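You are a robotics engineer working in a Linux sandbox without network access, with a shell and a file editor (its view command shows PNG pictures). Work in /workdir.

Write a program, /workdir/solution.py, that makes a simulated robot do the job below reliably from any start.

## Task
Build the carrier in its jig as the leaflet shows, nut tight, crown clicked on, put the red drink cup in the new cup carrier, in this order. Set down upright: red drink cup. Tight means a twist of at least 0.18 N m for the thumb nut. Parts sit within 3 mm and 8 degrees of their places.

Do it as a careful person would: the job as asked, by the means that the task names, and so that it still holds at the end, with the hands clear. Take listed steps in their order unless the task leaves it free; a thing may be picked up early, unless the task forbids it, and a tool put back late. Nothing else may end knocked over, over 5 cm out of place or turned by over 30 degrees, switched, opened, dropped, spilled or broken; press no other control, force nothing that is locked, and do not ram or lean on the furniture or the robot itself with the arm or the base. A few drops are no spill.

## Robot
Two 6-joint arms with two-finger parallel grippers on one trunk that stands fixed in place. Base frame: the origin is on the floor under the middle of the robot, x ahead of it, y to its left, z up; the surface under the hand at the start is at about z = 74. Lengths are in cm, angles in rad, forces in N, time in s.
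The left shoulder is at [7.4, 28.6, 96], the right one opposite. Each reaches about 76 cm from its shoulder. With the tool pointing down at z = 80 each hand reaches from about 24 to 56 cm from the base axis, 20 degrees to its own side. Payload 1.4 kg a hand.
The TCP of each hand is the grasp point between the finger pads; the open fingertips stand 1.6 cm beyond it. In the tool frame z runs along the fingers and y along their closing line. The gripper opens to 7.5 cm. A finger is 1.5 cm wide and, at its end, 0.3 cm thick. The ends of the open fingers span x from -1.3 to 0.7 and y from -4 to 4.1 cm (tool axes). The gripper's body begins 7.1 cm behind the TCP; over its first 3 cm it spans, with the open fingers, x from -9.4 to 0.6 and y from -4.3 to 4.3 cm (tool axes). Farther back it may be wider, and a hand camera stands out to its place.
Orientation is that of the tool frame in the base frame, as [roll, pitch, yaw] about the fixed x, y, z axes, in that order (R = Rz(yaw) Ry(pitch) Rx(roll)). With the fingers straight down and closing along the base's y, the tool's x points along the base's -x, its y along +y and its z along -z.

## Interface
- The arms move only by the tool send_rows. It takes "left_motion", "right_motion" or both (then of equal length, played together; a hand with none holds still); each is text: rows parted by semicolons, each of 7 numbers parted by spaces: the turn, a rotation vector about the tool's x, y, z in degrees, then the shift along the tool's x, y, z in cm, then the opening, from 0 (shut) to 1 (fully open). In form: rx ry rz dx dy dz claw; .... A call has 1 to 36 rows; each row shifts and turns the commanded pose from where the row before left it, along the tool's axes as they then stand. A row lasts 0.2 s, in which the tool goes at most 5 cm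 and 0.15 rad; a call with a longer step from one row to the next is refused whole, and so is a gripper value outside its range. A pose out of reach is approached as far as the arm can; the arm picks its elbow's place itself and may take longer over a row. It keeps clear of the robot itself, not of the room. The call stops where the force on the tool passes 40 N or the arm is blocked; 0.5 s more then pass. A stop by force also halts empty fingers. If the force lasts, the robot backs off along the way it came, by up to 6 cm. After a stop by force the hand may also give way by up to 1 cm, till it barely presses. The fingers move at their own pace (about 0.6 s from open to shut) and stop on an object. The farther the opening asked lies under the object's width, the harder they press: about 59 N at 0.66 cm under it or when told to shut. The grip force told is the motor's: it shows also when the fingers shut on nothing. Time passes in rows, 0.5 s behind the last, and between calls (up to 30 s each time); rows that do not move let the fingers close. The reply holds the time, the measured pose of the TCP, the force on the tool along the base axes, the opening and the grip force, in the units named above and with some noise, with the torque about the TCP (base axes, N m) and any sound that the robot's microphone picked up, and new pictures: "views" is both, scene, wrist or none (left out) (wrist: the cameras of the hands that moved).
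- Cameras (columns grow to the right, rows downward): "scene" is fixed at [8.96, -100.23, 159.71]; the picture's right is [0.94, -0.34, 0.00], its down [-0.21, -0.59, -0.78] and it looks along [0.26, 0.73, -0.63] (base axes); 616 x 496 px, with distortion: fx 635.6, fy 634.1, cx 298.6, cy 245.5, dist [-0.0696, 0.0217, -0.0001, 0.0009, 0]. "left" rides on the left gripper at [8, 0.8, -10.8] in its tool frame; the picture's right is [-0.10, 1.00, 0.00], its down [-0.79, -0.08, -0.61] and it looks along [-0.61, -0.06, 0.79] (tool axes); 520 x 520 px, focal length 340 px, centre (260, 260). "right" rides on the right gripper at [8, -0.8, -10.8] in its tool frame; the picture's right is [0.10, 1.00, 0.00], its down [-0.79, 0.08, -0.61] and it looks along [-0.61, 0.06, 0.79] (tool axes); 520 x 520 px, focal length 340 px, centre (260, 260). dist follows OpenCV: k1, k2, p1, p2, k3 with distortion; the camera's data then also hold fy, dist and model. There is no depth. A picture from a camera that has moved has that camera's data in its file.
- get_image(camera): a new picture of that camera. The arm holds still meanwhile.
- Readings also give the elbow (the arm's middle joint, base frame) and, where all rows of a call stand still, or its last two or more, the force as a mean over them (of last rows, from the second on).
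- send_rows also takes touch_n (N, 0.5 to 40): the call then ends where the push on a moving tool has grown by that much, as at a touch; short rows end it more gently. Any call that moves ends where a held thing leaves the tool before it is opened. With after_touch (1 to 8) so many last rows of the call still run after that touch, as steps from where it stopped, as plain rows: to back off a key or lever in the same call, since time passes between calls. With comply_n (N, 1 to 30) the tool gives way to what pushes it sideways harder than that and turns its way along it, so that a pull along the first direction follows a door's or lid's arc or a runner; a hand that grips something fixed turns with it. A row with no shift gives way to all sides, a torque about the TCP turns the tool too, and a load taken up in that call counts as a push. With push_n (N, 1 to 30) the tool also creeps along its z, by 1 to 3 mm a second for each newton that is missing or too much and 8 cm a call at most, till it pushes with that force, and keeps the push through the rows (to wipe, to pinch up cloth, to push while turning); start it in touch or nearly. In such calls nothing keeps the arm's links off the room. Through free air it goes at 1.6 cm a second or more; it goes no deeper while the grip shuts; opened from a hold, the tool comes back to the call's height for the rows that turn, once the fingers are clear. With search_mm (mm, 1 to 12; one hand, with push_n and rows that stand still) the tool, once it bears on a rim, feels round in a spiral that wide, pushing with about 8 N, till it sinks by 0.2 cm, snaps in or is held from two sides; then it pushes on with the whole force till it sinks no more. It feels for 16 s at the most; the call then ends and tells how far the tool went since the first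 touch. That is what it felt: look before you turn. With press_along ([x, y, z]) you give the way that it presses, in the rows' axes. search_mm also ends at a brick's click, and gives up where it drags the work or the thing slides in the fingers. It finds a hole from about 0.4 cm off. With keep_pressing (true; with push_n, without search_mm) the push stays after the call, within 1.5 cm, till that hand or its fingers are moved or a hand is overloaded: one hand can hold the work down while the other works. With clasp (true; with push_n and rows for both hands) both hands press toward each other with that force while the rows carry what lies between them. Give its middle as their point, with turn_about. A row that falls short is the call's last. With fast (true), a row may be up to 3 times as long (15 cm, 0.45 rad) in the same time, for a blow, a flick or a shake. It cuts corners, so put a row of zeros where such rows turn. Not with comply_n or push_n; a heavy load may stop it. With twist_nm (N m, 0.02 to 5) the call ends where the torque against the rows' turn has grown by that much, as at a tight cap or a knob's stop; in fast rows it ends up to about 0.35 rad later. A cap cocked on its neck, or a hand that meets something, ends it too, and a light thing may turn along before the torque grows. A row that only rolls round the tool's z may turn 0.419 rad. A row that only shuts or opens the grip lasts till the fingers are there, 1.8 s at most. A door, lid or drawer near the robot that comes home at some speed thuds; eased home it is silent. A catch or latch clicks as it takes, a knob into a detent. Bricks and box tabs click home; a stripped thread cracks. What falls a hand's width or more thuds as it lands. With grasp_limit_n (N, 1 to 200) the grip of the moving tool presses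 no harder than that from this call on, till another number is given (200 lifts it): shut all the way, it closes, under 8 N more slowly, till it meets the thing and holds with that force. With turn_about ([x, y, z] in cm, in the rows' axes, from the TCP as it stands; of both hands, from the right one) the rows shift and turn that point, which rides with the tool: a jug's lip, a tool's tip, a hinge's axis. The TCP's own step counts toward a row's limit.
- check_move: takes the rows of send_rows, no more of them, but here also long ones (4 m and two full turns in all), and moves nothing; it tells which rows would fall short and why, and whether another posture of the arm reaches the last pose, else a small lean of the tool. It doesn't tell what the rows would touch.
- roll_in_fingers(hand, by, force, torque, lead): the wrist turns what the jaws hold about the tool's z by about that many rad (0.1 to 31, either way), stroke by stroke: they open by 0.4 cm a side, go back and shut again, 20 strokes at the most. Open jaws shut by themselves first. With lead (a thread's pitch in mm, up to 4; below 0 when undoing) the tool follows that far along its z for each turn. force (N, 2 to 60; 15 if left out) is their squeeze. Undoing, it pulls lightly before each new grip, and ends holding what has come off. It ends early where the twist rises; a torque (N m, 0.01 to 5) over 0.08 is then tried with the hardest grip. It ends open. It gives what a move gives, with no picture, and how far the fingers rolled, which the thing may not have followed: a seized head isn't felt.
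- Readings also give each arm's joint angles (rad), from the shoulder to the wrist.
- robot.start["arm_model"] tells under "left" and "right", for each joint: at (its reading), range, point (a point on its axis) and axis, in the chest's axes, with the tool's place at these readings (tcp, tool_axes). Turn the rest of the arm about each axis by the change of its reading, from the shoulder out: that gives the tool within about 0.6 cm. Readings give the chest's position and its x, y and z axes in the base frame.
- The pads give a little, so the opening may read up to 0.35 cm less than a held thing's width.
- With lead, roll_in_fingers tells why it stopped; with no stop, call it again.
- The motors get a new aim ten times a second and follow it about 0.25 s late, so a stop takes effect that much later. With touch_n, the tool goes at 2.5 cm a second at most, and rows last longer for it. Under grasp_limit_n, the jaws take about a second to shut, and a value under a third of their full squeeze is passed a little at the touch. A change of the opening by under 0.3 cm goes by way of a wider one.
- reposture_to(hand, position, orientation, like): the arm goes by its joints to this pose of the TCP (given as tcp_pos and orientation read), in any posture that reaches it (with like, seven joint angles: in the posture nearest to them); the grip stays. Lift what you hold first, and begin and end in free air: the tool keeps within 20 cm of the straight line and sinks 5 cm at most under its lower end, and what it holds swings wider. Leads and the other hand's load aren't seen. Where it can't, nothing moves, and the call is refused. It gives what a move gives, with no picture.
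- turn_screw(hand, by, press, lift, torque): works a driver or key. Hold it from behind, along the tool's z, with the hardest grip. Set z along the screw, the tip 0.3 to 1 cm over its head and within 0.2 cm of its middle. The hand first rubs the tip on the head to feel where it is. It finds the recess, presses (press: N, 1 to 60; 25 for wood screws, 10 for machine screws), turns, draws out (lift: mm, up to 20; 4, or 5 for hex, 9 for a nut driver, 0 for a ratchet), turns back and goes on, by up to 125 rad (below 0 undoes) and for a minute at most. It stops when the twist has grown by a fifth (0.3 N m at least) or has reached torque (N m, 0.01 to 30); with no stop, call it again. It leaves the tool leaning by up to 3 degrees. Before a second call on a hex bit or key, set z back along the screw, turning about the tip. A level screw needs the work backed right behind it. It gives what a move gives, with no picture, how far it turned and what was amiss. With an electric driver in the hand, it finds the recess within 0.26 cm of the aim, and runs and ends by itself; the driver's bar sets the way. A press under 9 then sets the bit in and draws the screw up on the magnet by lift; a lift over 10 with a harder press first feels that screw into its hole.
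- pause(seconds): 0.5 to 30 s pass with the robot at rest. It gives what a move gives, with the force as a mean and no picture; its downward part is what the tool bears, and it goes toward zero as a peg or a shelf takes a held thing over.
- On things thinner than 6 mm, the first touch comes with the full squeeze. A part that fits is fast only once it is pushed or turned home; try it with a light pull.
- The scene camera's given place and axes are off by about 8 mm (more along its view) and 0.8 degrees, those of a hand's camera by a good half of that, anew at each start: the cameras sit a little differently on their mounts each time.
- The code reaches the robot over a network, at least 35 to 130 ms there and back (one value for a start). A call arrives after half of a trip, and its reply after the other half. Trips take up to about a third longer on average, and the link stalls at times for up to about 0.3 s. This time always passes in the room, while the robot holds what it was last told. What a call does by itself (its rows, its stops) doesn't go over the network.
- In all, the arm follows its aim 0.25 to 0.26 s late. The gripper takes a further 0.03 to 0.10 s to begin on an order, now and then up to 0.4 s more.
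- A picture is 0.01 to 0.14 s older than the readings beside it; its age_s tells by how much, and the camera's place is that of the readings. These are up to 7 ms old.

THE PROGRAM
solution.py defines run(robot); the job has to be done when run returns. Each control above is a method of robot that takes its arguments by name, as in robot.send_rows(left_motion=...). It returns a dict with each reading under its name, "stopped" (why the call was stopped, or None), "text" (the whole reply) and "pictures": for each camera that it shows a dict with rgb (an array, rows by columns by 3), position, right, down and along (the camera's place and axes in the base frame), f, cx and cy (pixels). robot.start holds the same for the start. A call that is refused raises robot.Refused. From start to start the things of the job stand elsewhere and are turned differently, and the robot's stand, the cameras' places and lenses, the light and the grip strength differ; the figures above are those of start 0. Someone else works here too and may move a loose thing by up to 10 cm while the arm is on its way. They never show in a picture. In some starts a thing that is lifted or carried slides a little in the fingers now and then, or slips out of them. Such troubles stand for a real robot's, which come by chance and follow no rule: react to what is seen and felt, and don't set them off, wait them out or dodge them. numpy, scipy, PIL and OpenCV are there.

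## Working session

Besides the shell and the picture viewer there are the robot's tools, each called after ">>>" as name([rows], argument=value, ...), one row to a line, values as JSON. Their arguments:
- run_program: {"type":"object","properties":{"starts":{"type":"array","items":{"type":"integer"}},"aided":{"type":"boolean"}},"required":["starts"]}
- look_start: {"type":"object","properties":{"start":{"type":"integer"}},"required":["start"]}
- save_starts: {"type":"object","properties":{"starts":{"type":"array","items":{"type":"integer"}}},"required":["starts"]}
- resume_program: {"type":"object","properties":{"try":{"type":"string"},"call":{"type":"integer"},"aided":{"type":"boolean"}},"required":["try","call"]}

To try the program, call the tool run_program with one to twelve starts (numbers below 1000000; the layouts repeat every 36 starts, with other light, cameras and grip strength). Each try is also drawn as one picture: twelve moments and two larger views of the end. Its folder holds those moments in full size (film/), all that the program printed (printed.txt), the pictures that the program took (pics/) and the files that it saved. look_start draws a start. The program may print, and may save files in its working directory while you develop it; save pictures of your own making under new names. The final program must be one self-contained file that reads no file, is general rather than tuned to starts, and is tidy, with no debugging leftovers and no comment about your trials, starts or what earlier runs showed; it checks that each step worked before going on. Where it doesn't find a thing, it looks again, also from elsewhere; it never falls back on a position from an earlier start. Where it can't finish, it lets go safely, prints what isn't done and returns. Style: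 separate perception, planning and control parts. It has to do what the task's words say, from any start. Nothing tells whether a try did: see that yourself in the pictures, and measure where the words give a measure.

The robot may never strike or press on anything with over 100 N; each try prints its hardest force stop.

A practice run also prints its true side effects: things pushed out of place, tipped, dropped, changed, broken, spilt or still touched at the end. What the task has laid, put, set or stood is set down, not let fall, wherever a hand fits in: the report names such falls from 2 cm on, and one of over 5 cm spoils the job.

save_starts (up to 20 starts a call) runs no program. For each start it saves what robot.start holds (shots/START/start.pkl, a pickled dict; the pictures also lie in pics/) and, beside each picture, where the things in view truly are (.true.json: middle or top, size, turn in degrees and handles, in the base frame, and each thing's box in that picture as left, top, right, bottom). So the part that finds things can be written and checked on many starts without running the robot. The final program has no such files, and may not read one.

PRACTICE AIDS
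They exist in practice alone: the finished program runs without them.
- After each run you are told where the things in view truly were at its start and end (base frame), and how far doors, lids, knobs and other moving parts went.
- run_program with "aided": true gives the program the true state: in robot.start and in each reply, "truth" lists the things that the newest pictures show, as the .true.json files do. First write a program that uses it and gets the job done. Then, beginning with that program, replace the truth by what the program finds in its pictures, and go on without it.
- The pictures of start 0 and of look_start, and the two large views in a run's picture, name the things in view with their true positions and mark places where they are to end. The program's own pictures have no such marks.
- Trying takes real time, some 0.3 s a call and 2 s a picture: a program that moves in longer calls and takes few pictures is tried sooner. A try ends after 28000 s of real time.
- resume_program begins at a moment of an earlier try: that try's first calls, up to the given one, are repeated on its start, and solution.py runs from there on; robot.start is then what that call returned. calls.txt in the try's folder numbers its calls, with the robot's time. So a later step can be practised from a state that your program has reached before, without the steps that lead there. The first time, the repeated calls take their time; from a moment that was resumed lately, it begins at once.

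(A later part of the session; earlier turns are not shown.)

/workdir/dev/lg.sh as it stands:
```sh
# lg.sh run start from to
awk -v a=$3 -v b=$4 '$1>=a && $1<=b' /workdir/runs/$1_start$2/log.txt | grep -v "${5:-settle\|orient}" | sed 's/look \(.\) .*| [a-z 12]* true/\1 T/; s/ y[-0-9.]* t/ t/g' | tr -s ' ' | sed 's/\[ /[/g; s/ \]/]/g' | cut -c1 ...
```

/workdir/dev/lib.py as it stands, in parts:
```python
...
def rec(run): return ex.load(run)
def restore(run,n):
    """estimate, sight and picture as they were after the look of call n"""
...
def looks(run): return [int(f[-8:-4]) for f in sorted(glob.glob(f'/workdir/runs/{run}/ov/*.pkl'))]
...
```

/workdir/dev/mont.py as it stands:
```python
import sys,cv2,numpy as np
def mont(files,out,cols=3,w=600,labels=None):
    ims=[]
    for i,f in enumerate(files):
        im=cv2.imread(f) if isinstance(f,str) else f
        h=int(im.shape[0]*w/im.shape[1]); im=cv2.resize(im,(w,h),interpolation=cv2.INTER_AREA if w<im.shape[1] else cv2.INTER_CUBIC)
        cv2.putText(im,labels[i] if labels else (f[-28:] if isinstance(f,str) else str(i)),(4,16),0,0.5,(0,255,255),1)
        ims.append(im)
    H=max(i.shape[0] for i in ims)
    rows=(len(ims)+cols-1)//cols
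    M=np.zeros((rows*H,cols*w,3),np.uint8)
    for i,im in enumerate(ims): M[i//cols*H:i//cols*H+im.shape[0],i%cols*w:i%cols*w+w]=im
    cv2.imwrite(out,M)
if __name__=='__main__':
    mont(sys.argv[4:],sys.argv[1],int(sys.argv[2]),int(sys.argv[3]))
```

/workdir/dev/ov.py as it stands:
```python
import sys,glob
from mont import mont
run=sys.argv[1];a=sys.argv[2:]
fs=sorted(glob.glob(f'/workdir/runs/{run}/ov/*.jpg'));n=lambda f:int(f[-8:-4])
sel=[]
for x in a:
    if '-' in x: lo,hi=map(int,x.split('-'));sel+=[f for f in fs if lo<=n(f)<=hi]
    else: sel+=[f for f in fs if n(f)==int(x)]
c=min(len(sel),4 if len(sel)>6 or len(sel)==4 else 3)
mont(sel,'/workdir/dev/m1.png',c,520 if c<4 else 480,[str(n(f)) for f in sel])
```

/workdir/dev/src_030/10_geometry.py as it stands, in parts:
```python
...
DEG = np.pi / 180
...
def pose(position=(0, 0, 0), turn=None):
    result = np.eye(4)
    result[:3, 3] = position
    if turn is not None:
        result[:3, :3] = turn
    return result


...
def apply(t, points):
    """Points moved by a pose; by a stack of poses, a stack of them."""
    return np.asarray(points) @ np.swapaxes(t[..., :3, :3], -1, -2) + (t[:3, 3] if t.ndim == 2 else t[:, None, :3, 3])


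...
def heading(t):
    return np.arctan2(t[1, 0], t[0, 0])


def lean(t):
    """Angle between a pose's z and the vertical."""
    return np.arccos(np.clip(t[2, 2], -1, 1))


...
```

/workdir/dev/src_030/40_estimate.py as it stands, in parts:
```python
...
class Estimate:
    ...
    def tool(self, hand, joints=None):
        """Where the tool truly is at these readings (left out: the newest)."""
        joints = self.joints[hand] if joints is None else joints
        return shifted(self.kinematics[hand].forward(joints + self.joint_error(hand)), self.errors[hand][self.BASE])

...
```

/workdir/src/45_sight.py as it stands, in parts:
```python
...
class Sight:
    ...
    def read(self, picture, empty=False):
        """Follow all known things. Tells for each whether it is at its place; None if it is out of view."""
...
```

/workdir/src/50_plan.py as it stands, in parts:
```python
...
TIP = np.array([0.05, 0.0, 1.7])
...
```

View /workdir/dev/m1.png

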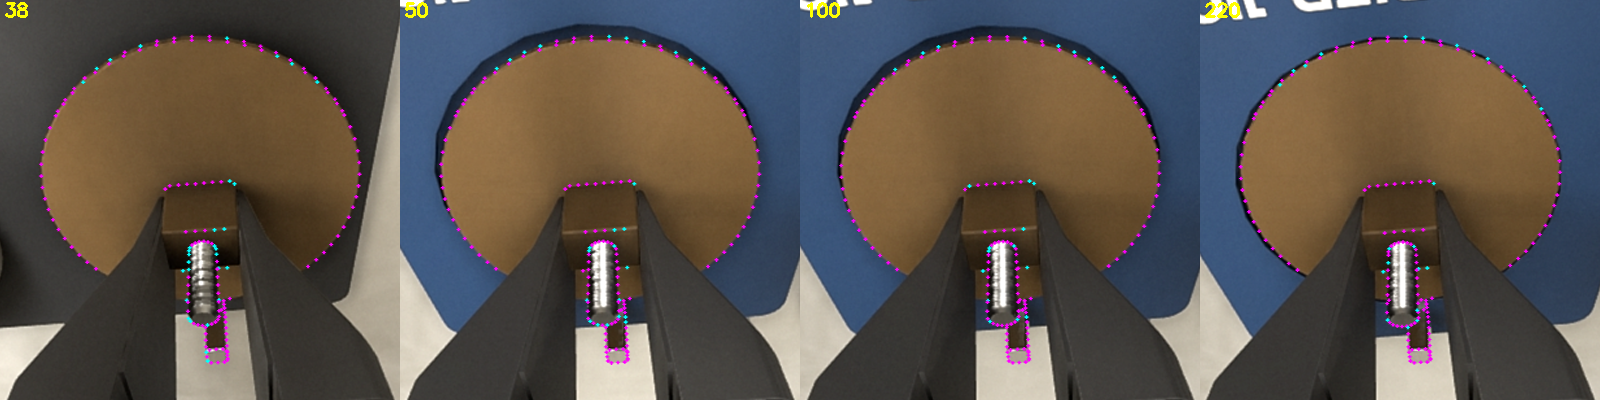

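```bash
cd /workdir/dev && cat why.py; python3 why.py 030_14:224:ballast 2>&1 | tail -20; bash lg.sh 030 14 505 1010 | grep -v "creep\| l T" | awk '/stroke/{s=$0} /twist/{printf "%s|%s\n", s, $0; s=""; next} !/stroke/{print}' | cut -c1-120 | awk 'NR<12 || NR%3==0 || /TROUB|=====/' | head -70
```

```text
from lib import *
ims=[];lab=[]
for a in sys.argv[1:]:
    run,n,name=a.split(':');r,s=run.split('_');run=f'{r}_start{s}';n=int(n);E,S,pic,d=restore(run,n);t=E[name.replace('_',' ')]
    if t.pose is None: t.pose=t.last
    rows,root,fit=S.match(pic,t);o='None' if fit is None else f'sup {fit.support:.2f} share {fit.share:.2f} surp {fit.surprise:.0f}'
    ims.append(zoomed(S,pic,t,pad=1.8));lab.append(a)
    E.loosen(t,[1.5*DEG]*3+[.2]*3);rows,root,fit=S.match(pic,t);print(a,o,'| wide','None' if fit is None else f'sup {fit.support:.2f} surp {fit.surprise:.0f} {fit.twist[3:]}')
mont(ims,'/workdir/dev/m1.png',min(4,len(ims)),400,lab)
030_14:224:ballast None | wide None
 505 seated? nut [-0.6 -0.35 7.28] 0.55 0.0
 505 ===== tighten clock 792 real 977
 510 stroke [-0.14 -0.79 6.48] 2.54 [-1.6 0.1 3.2]| 511 twist 0.01
 517 stroke [-0.18 -0.61 6.19] 2.57 [3. -2.3 -0.8]| 518 twist 0.03
 524 stroke [-0.24 -0.58 5.85] 2.54 [0.7 -0.2 1.1]| 525 twist -0.02
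 531 stroke [-0.35 -0.46 5.51] 2.57 [7.3 -3.7 0.7]| 532 twist -0.05
 538 stroke [-0.25 -0.68 5.25] 2.64 [-3.7 2. 0.5]| 539 twist 0.03
 545 stroke [-0.25 -0.67 5.05] 2.64 [3.9 -2.2 0.5]| 546 twist -0.04
 552 stroke [-0.17 -0.77 4.68] 2.57 [-3. 1.7 1.5]| 553 twist 0.01
 558 stroke [-0.46 -0.64 4.6] 2.48 [6.7 -4.2 -0.3]| 559 twist -0.02
 564 stroke [-0.58 -0.54 4.61] 2.57 [5. -3. -0.5]| 565 twist 0.04
 570 stroke [-0.63 -0.63 4.46] 2.54 [2.5 -1.7 0.8]| 571 twist 0.03
 590 stroke [-0.62 -0.69 3.94] 2.64 [-7.4 4.2 0.3]| 591 twist -0.01
 611 stroke [-0.5 -0.8 2.78] 2.51 [3.1 -1.3 4.8]| 612 twist -0.02
| 626 twist 4.53 0.04 -1.51 2.51
| 629 twist -19.47 0.03 -1.65 2.51
| 632 twist -43.47 0.01 -1.8 2.51
| 635 twist -67.47 0.02 -1.75 2.51
 643 stroke [-0.62 -0.49 1.58] 2.6 [4.9 -3.6 -0.1]| 644 twist 12.53 0.01 -1.63 2.6
| 647 twist -11.47 0.0 -1.92 2.57
| 650 twist -35.47 0.04 -1.85 2.57
| 653 twist -59.47 -0.01 -1.96 2.57
| 656 twist -83.47 -0.01 -2.07 2.57
| 665 twist -3.47 -0.02 -1.73 2.42
| 668 twist -27.47 0.01 -1.7 2.42
| 671 twist -51.47 0.03 -1.87 2.42
| 674 twist -75.47 0.01 -2.04 2.42
| 683 twist 4.53 0.04 -1.72 2.42
| 686 twist -19.47 0.07 -1.74 2.39
| 689 twist -37.48 0.03 -1.77 2.39
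| 692 twist -61.48 0.01 -1.89 2.39
| 695 twist -85.48 0.03 -1.92 2.39
| 703 twist -3.47 0.02 -1.59 2.57
| 706 twist -27.47 0.0 -1.66 2.57
| 709 twist -51.47 -0.01 -1.61 2.57
| 712 twist -75.47 0.01 -1.77 2.57
| 720 twist 4.53 0.03 -1.89 2.57
| 723 twist -19.47 0.01 -1.91 2.57
| 726 twist -43.47 0.03 -1.95 2.54
| 729 twist -67.47 0.08 -2.25 2.54
| 732 twist -79.34 0.07 -2.39 2.54
| 741 twist 10.52 0.08 -2.19 2.39
| 744 twist -1.35 0.02 -2.25 2.39
| 747 twist -19.14 0.11 -2.36 2.39
| 750 twist -23.85 0.14 -2.59 2.39
| 753 twist -28.51 0.19 -2.64 2.39
 761 stroke [-1.17 -0.72 -0.14] 2.42 [-3.3 2.3 2.4]| 762 twist 12.53 0.12 -4.53 2.42
| 765 twist 7.37 0.04 -4.56 2.39
| 768 twist -4.64 0.1 -4.34 2.39
| 771 twist -9.65 0.08 -4.41 2.39
| 774 twist -15.1 0.11 -4.77 2.39
| 783 twist 10.52 0.09 -4.5 3.04
| 786 twist 4.94 0.08 -4.37 3.04
| 789 twist -0.29 0.13 -4.56 3.04
| 792 twist -5.52 0.08 -4.22 3.04
 800 stroke [-1.34 -0.7 -0.04] 2.85 [0.9 2.4 3.3]| 801 twist 12.53 0.19 -6.51 2.76
| 804 twist 7.66 0.1 -6.16 2.76
| 807 twist 2.29 0.1 -6.61 2.73
| 810 twist -3.15 0.13 -6.2 2.73
| 813 twist -7.74 0.06 -5.98 2.73
| 822 twist 9.09 0.04 -5.87 2.45
| 825 twist -8.63 0.09 -6.57 2.45
| 828 twist -14.36 0.02 -5.82 2.45
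| 831 twist -25.94 0.17 -6.6 2.45
| 834 twist -31.02 0.17 -6.42 2.45
| 843 twist 4.53 0.13 -8.71 2.64
| 846 twist -0.56 0.12 -8.93 2.64
| 849 twist -5.42 0.19 -8.87 2.64
| 852 twist -10.43 0.12 -9.05 2.64
| 855 twist -15.37 0.08 -8.93 2.6
```

```bash
cd /workdir/dev && bash lg.sh 030 14 733 1009 | grep -v "creep" | cut -c1-100 | awk '/twist/{c++; if(c%3!=1) next} !/twist/{c=0} {print}' | head -120
```

```text
 733 twist -81.35 0.11 -2.61 2.54
 736 l T [0.1 0.2 5.6] t2 est [-0.03 0.22 5.48] t2.1
 739 stroke [-0.92 -0.6 0.18] 2.42 [-3.7 1.3 1.]
 740 twist 12.53 0.07 -2.25 2.42
 743 twist 6.65 0.06 -2.0 2.39
 746 twist -17.35 0.1 -2.04 2.39
 749 twist -22.35 0.16 -2.72 2.39
 752 twist -26.86 0.12 -2.23 2.39
 755 twist -31.51 0.13 -2.27 2.39
 758 l T [0.1 0.2 5.6] t2 est [-0.05 0.25 5.45] t2.0
 761 stroke [-1.17 -0.72 -0.14] 2.42 [-3.3 2.3 2.4]
 762 twist 12.53 0.12 -4.53 2.42
 765 twist 7.37 0.04 -4.56 2.39
 768 twist -4.64 0.1 -4.34 2.39
 771 twist -9.65 0.08 -4.41 2.39
 774 twist -15.1 0.11 -4.77 2.39
 778 l T [0.2 0.1 5.6] t2 est [0.02 0.16 5.45] t1.9
 781 stroke [-1.26 -0.74 -0.13] 3.04 [-0.3 1.8 0.1]
 782 twist 12.53 0.07 -4.44 3.04
 785 twist 6.87 0.08 -4.12 3.04
 788 twist 1.5 0.1 -4.45 3.04
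 791 twist -3.8 0.11 -4.3 3.04
 794 twist -9.24 0.06 -4.21 3.04
 797 l T [0. 0. 5.6] t2 est [-0.16 0.07 5.46] t1.7
 800 stroke [-1.34 -0.7 -0.04] 2.85 [0.9 2.4 3.3]
 801 twist 12.53 0.19 -6.51 2.76
 804 twist 7.66 0.1 -6.16 2.76
 807 twist 2.29 0.1 -6.61 2.73
 810 twist -3.15 0.13 -6.2 2.73
 813 twist -7.74 0.06 -5.98 2.73
 816 l T [0. 0. 5.6] t2 est [-0.24 0.13 5.47] t1.4
 819 stroke [-1.39 -0.82 0.07] 2.76 [-2.7 2.2 3.1]
 820 twist 12.53 0.11 -6.31 2.73
 823 twist 1.09 0.05 -6.25 2.45
 826 twist -10.49 0.07 -6.33 2.45
 829 twist -22.36 0.11 -6.59 2.45
 832 twist -27.44 0.1 -6.64 2.45
 835 twist -32.52 0.15 -6.41 2.45
 838 l T [-0.3 -0.1 5.6] t3 est [-0.53 -0. 5.52] t1.5
 841 stroke [-1.44 -0.37 0.52] 2.67 [-3.6 4.2 3.]
 842 twist 12.53 0.02 -8.32 2.67
 845 twist 1.02 0.13 -8.63 2.64
 848 twist -3.92 0.16 -8.76 2.64
 851 twist -8.71 0.11 -8.85 2.64
 854 twist -13.87 0.16 -9.22 2.6
 859 l T [-2.4 -0.3 5.7] t0 est [-0.53 -0. 5.52] t1.5
 862 stroke [-1.46 -0.37 0.55] 0.0 [-2. 2.2 0.6]
 862 TROUBLE the fingers missed the nut
 864 seated? nut [-1.46 -0.42 0.54] 1.28 0.0
 864 seated? nut [-1.46 -0.42 0.54] 1.28 0.0
 864 ===== tighten clock 1381 real 2025
 864 stroke left 0.09 6.0 100.0
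 867 l T [-3.8 -0.6 5.7] t0 est [-0.53 0. 5.52] t1.5
 869 l T [-3.8 -0.6 5.7] t0 est [-0.53 0. 5.52] t1.5
 872 stroke [-1.46 -0.37 0.55] 0.0 [4.8 -2.9 1.]
 872 TROUBLE the fingers missed the nut
 874 seated? nut [-1.45 -0.41 0.54] 1.3 0.0
 874 seated? nut [-1.45 -0.41 0.54] 1.3 0.0
 874 ===== tighten clock 1396 real 2052
 874 stroke left 0.09 6.0 100.0
 876 l T [-3.7 -0.6 5.7] t0 est [-0.53 0.01 5.52] t1.5
 878 l T [-3.2 -0.5 5.9] t6 est [-0.53 0.01 5.52] t1.5
 878 TROUBLE the nut is not on the stud
 882 l T [-3.2 -0.5 5.7] t0 est [-3.18 -0.54 5.41] t1.7
 882 seated? nut [-27.36 -6.53 -0.68] 1.99 0.0
 882 seated? nut [-27.36 -6.53 -0.68] 1.99 0.0
 882 move nut left 0.76 8.0
 884 review [(np.float64(1.7), np.float64(1.0)), (np.float64(1.46), np.float64(-1.0)), (np.float64(1
 884 l T [-3.2 -0.5 5.7] t0 est [-3.32 -0.43 5.63] t1.6
 886 review [(np.float64(1.72), np.float64(1.0)), (np.float64(1.46), np.float64(-1.0)), (np.float64(
 886 l T [-3.2 -0.5 5.7] t0 est [-3.37 -0.4 5.58] t1.3
 888 l T [-3.2 -0.5 5.7] t0 est [-3.4 -0.39 5.53] t1.6
 894 l T [-3.2 -0.5 5.7] t0 est [-3.43 -0.39 5.57] t1.1
 894 before grip [0.47 -0.47 -2.21] [-1. -0.6 1.9]
 895 gripped 2.98 [-2.2 1.7 3.7]
 896 l T [-3.2 -0.5 5.7] t0 est [-3.43 -0.43 5.6] t0.8
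 898 l T [-3.8 -0.1 6.6] t2 est [-4.07 0.03 6.52] t1.8
 900 l T [-0.6 0.3 9.5] t1 est [-0.77 0.38 9.38] t1.7
 902 l T [-0.7 0.4 6.6] t2 est [-0.8 0.29 6.99] t1.4
 902 ===== over nut clock 1445 real 2127
 916 hover [-4.04 1.8 13.12] [-0.5 -0.5 -6.2]
 918 l T [-0.4 -0.2 5.8] t1 est [-0.43 -0.27 6.17] t0.4
 918 pressed [-3.32 0.83 7.28] [6.7 -3.5 -4.1]
 920 l T [0. -0.2 5.8] t0 est [-0.15 -0.29 6.13] t0.1
 920 pressed [-3.09 0.71 6.93] [-7.5 4.4 -3.1]
 924 l T [-0.1 -0.1 5.6] t2 est [-0.04 -0.03 5.6] t1.4
 924 seated? nut [-2.17 2.7 1.7] 1.72 0.0
 924 seated? nut [-2.17 2.7 1.7] 1.72 0.0
 924 seated? nut [-2.17 2.7 1.7] 1.72 0.0
 924 move nut left 0.79 18.0
 926 review [(np.float64(1.69), np.float64(1.0)), (np.float64(1.44), np.float64(-1.0)), (np.float64(
 926 l T [-0.1 -0.1 5.6] t2 est [-0.02 -0.03 5.55] t1.8
 928 review [(np.float64(1.72), np.float64(1.0)), (np.float64(1.51), np.float64(0.2)), (np.float64(1
 928 l T [-0.1 -0.1 5.6] t2 est [-0.02 -0.05 5.53] t1.8
 930 l T [-0.1 -0.1 5.6] t2 est [-0.02 -0.05 5.53] t1.8
 936 l T [-0.1 -0.1 5.6] t2 est [-0.04 -0.04 5.56] t1.9
 936 before grip [0.52 -0.22 -1.71] [0.5 0.3 1.]
 937 gripped 2.94 [0.4 -0.3 4.2]
 938 l T [-0.1 -0.1 5.5] t2 est [-0.04 -0.05 5.55] t2.4
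 940 l T [-1.2 0.5 5.8] t3 est [-1.24 0.73 6.03] t3.0
 942 l T [-0.6 -0.1 9.1] t2 est [-0.75 -0.11 9.17] t2.2
 944 l T [-0.3 0.1 8.] t1 est [-0.55 0.1 8.12] t1.6
 944 ===== over nut clock 1506 real 2256
 958 hover [1.13 -0.22 18.5] [-0.3 0.5 -6.8]
 960 l T [0.4 -0.2 6.] t0 est [0.23 -0.21 6.04] t0.2
 960 pressed [1.01 -0.36 6.07] [0. -0.1 -3.2]
 962 l T [0.4 -0.2 5.9] t0 est [0.16 -0.2 6.01] t0.1
 962 pressed [1.07 -0.58 5.79] [0. 0.3 -3.3]
 966 l T [0.2 -0.1 5.6] t3 est [0.08 -0.19 5.58] t1.9
 966 seated? nut [-0.72 0.49 1.45] 2.22 0.0
 966 ===== tighten clock 1537 real 2316
 966 stroke left 0.3 8.0 100.0
 968 l T [0.2 -0.1 5.6] t3 est [0.08 -0.12 5.55] t2.6
 970 l T [0.2 -0.1 5.6] t3 est [0.1 -0.07 5.53] t3.0
 973 stroke [-0.51 -0.08 0.96] 0.62 [0.7 -1.5 7.7]
 973 TROUBLE the fingers missed the nut
 975 seated? nut [-0.51 -0.1 0.96] 3.34 0.0
 975 seated? nut [-0.51 -0.1 0.96] 3.34 0.0
 975 ===== tighten clock 1553 real 2333
 975 stroke left 0.28 8.0 100.0
```

```bash
cd /workdir/dev && python3 ov.py 030_start14 759-880
```

```text
(no output)
```

View /workdir/dev/m1.png

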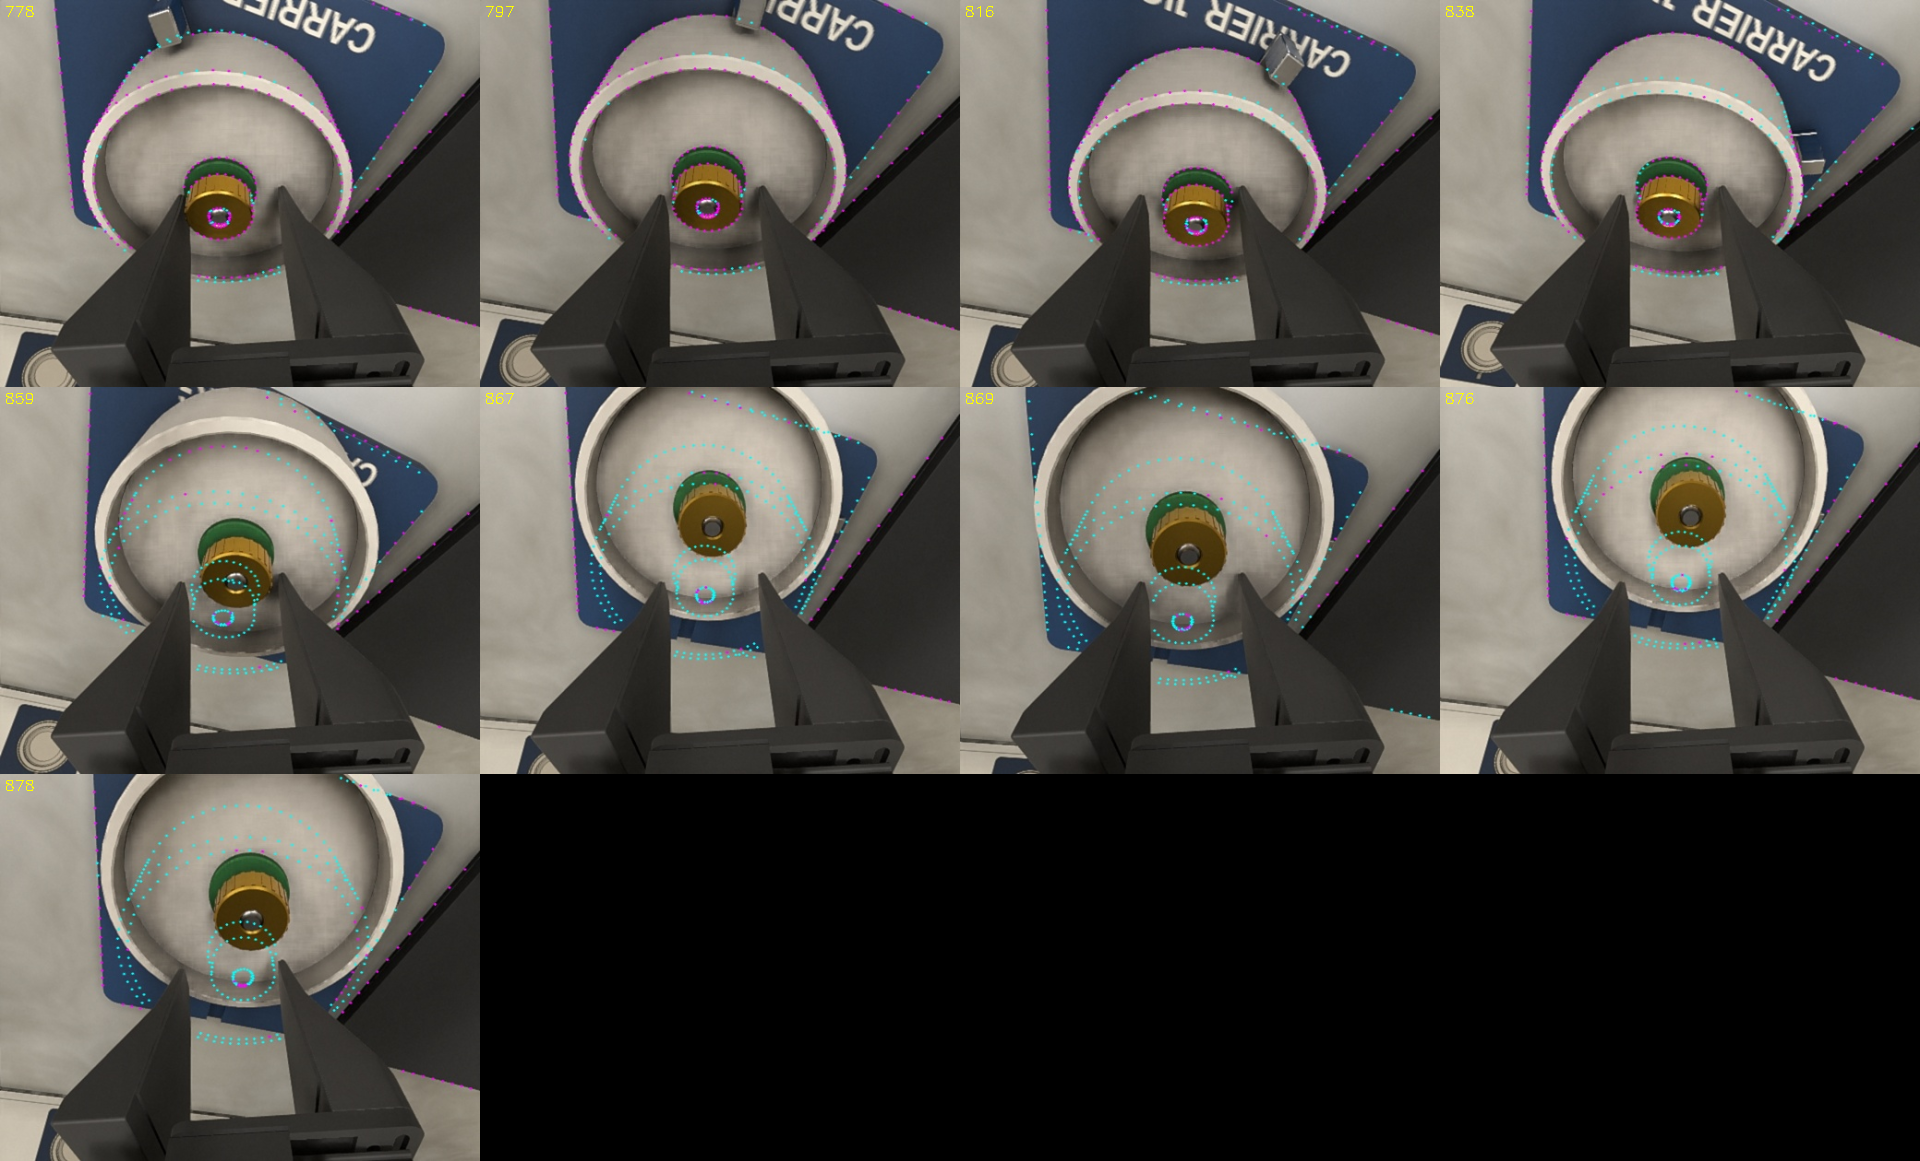

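```bash
cd /workdir/dev && cat > t_tight.py <<'EOF'
from lib import *
run,a,b=sys.argv[1],int(sys.argv[2]),int(sys.argv[3])
L=rec(run)
import os
off=int(open(f'/workdir/runs/{run}/n0').read()) if os.path.exists(f'/workdir/runs/{run}/n0') else 0
for n in looks(run):
    if not a<=n<=b: continue
    E,S,pic,d=restore(run,n);h=pic.hand;o=f'{n} '
    for x in d['truth']:
        if x['name'] in('carrier sole','carrier shell','thumb nut'): o+=f"{x['name'][-4:]} {x['centre']} y{x['yaw']:.0f} t{x['tilt']} "
    tip=apply(E.tool(h),TIP)-E['nut'].pose[:3,3]
    print(o,'tip',tip*10,'estlean',round(lean(E['shell'].pose)/DEG,1),'soleh',round((heading(E['sole'].pose)-heading(E['jig'].pose))/DEG))
EOF
python3 t_tight.py 030_start14 500 800; python3 ov.py 030_start14 1006-1012 1053-1058 1100-1110
```

```text
501 sole [50.4, 5.0, 77.7] y-90 t0 hell [49.6, 5.1, 77.6] y-124 t0  nut [49.6, 5.1, 80.2] y36 t1  tip [498.54  53.75 777.22] estlean 0.2 soleh 0
505 sole [50.4, 5.0, 77.7] y-90 t0 hell [49.6, 5.1, 77.6] y-124 t0  nut [49.6, 5.0, 80.1] y37 t0  tip [ 6.04 -2.08 55.91] estlean 0.2 soleh 0
507 sole [50.4, 5.0, 77.7] y-90 t0 hell [49.6, 5.1, 77.6] y-124 t0  nut [49.6, 5.0, 80.1] y37 t0  tip [ 0.12 -3.37 33.69] estlean 0.2 soleh 0
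509 sole [50.4, 5.0, 77.7] y-90 t0 hell [49.6, 5.1, 77.6] y-124 t0  nut [49.6, 5.0, 80.1] y37 t0  tip [1.58 0.03 4.15] estlean 0.2 soleh 0
514 sole [50.2, 5.0, 77.7] y-92 t0 hell [49.5, 5.1, 77.6] y-126 t0  nut [49.5, 5.1, 80.1] y-57 t0  tip [-1.46 -2.1   0.85] estlean 0.2 soleh 0
521 sole [50.3, 5.0, 77.7] y-92 t0 hell [49.5, 5.1, 77.6] y-126 t0  nut [49.5, 5.1, 80.1] y-146 t0  tip [-0.86 -3.75  1.97] estlean 0.2 soleh 0
528 sole [50.3, 5.0, 77.7] y-92 t0 hell [49.5, 5.1, 77.6] y-126 t0  nut [49.5, 5.1, 80.0] y121 t0  tip [ 0.43 -3.15  5.6 ] estlean 0.2 soleh 0
535 sole [50.3, 5.0, 77.7] y-92 t0 hell [49.5, 5.2, 77.6] y-127 t0  nut [49.5, 5.1, 80.0] y25 t0  tip [-5.65 -0.77  4.83] estlean 0.2 soleh 0
542 sole [50.3, 5.0, 77.7] y-92 t0 hell [49.5, 5.1, 77.6] y-127 t0  nut [49.5, 5.1, 80.0] y-72 t0  tip [ 3.07 -5.9   3.74] estlean 0.2 soleh 0
549 sole [50.3, 5.0, 77.7] y-92 t0 hell [49.6, 5.1, 77.6] y-127 t0  nut [49.6, 5.0, 79.9] y-171 t0  tip [-4.61 -3.    2.83] estlean 0.2 soleh 0
556 sole [50.2, 4.7, 77.9] y-120 t2 hell [49.6, 5.1, 77.8] y-156 t2  nut [49.5, 5.1, 80.1] y87 t2  tip [-1.11 -5.3   4.5 ] estlean 1.9 soleh 0
562 sole [50.1, 4.7, 77.9] y-122 t2 hell [49.5, 5.1, 77.8] y-158 t2  nut [49.4, 5.1, 80.1] y-11 t2  tip [-0.72 -3.6   3.38] estlean 1.9 soleh 0
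568 sole [50.1, 4.7, 77.9] y-126 t2 hell [49.5, 5.2, 77.8] y-161 t2  nut [49.4, 5.2, 80.0] y-100 t2  tip [-1.   -4.74  5.86] estlean 1.9 soleh 0
574 sole [50.1, 4.6, 77.9] y-129 t2 hell [49.4, 5.1, 77.8] y-165 t2  nut [49.4, 5.2, 80.0] y170 t2  tip [-1.13 -2.47  4.66] estlean 2.0 soleh 0
581 sole [50.1, 4.6, 77.9] y-130 t2 hell [49.4, 5.1, 77.8] y-165 t2  nut [49.4, 5.2, 80.0] y76 t2  tip [-0.34 -3.7   5.3 ] estlean 2.0 soleh 0
587 sole [50.1, 4.6, 77.9] y-130 t2 hell [49.5, 5.1, 77.8] y-166 t2  nut [49.5, 5.1, 79.9] y-20 t2  tip [-6.13 -0.8   4.02] estlean 2.0 soleh 0
594 sole [50.1, 4.5, 77.9] y-131 t2 hell [49.4, 5.0, 77.8] y-167 t2  nut [49.5, 5.1, 79.9] y-118 t2  tip [ 0.47 -3.67  4.84] estlean 2.0 soleh 0
601 sole [50.0, 4.6, 77.9] y-136 t2 hell [49.4, 5.1, 77.8] y-171 t2  nut [49.4, 5.2, 79.9] y142 t2  tip [-1.75 -3.14  6.59] estlean 2.0 soleh -1
608 sole [50.0, 4.5, 77.9] y-137 t2 hell [49.4, 5.1, 77.8] y-173 t2  nut [49.5, 5.2, 79.8] y37 t2  tip [-3.31 -4.54  6.31] estlean 2.0 soleh -1
615 sole [49.9, 4.5, 77.9] y-140 t2 hell [49.4, 5.2, 77.8] y-176 t2  nut [49.4, 5.2, 79.8] y-56 t2  tip [-2.98 -2.5   6.27] estlean 2.0 soleh -1
622 sole [49.9, 4.5, 77.9] y-142 t2 hell [49.4, 5.2, 77.8] y-178 t2  nut [49.4, 5.2, 79.8] y-146 t2  tip [-1.37 -3.73  4.3 ] estlean 2.0 soleh -1
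640 sole [50.0, 4.5, 77.9] y-144 t2 hell [49.5, 5.1, 77.8] y180 t2  nut [49.5, 5.2, 79.7] y111 t2  tip [-1.79 -3.21  6.31] estlean 2.0 soleh -1
659 sole [50.0, 4.4, 77.9] y-147 t2 hell [49.5, 5.0, 77.8] y177 t2  nut [49.5, 5.1, 79.7] y8 t2  tip [-6.84  0.63  3.88] estlean 2.0 soleh -1
678 sole [49.9, 4.5, 77.9] y-149 t2 hell [49.5, 5.1, 77.8] y175 t2  nut [49.5, 5.2, 79.7] y-99 t2  tip [-1.73 -1.76  5.7 ] estlean 2.0 soleh -1
698 sole [49.8, 4.4, 77.9] y-155 t2 hell [49.5, 5.1, 77.8] y168 t2  nut [49.5, 5.2, 79.6] y160 t2  tip [-3.2  -2.97  5.93] estlean 2.0 soleh -1
716 sole [49.8, 4.4, 77.9] y-158 t2 hell [49.5, 5.1, 77.8] y165 t2  nut [49.5, 5.1, 79.6] y57 t2  tip [ 4.24 -5.    5.58] estlean 2.0 soleh -1
736 sole [49.7, 4.3, 77.9] y-169 t2 hell [49.6, 5.1, 77.8] y153 t2  nut [49.6, 5.2, 79.6] y-44 t2  tip [-1.2  -3.35  8.87] estlean 2.0 soleh -2
758 sole [49.2, 4.5, 77.9] y149 t2 hell [49.6, 5.1, 77.8] y111 t2  nut [49.6, 5.2, 79.6] y-95 t2  tip [-0.32 -5.5   9.21] estlean 1.5 soleh -2
778 sole [49.0, 4.6, 77.9] y122 t2 hell [49.6, 5.0, 77.8] y83 t2  nut [49.7, 5.1, 79.6] y-125 t2  tip [ 3.72  7.22 -2.08] estlean 1.6 soleh -2
797 sole [48.6, 4.9, 77.9] y95 t2 hell [49.4, 5.0, 77.8] y55 t2  nut [49.5, 5.0, 79.6] y-152 t2  tip [ 9.47  5.12 -1.41] estlean 1.6 soleh -2
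```

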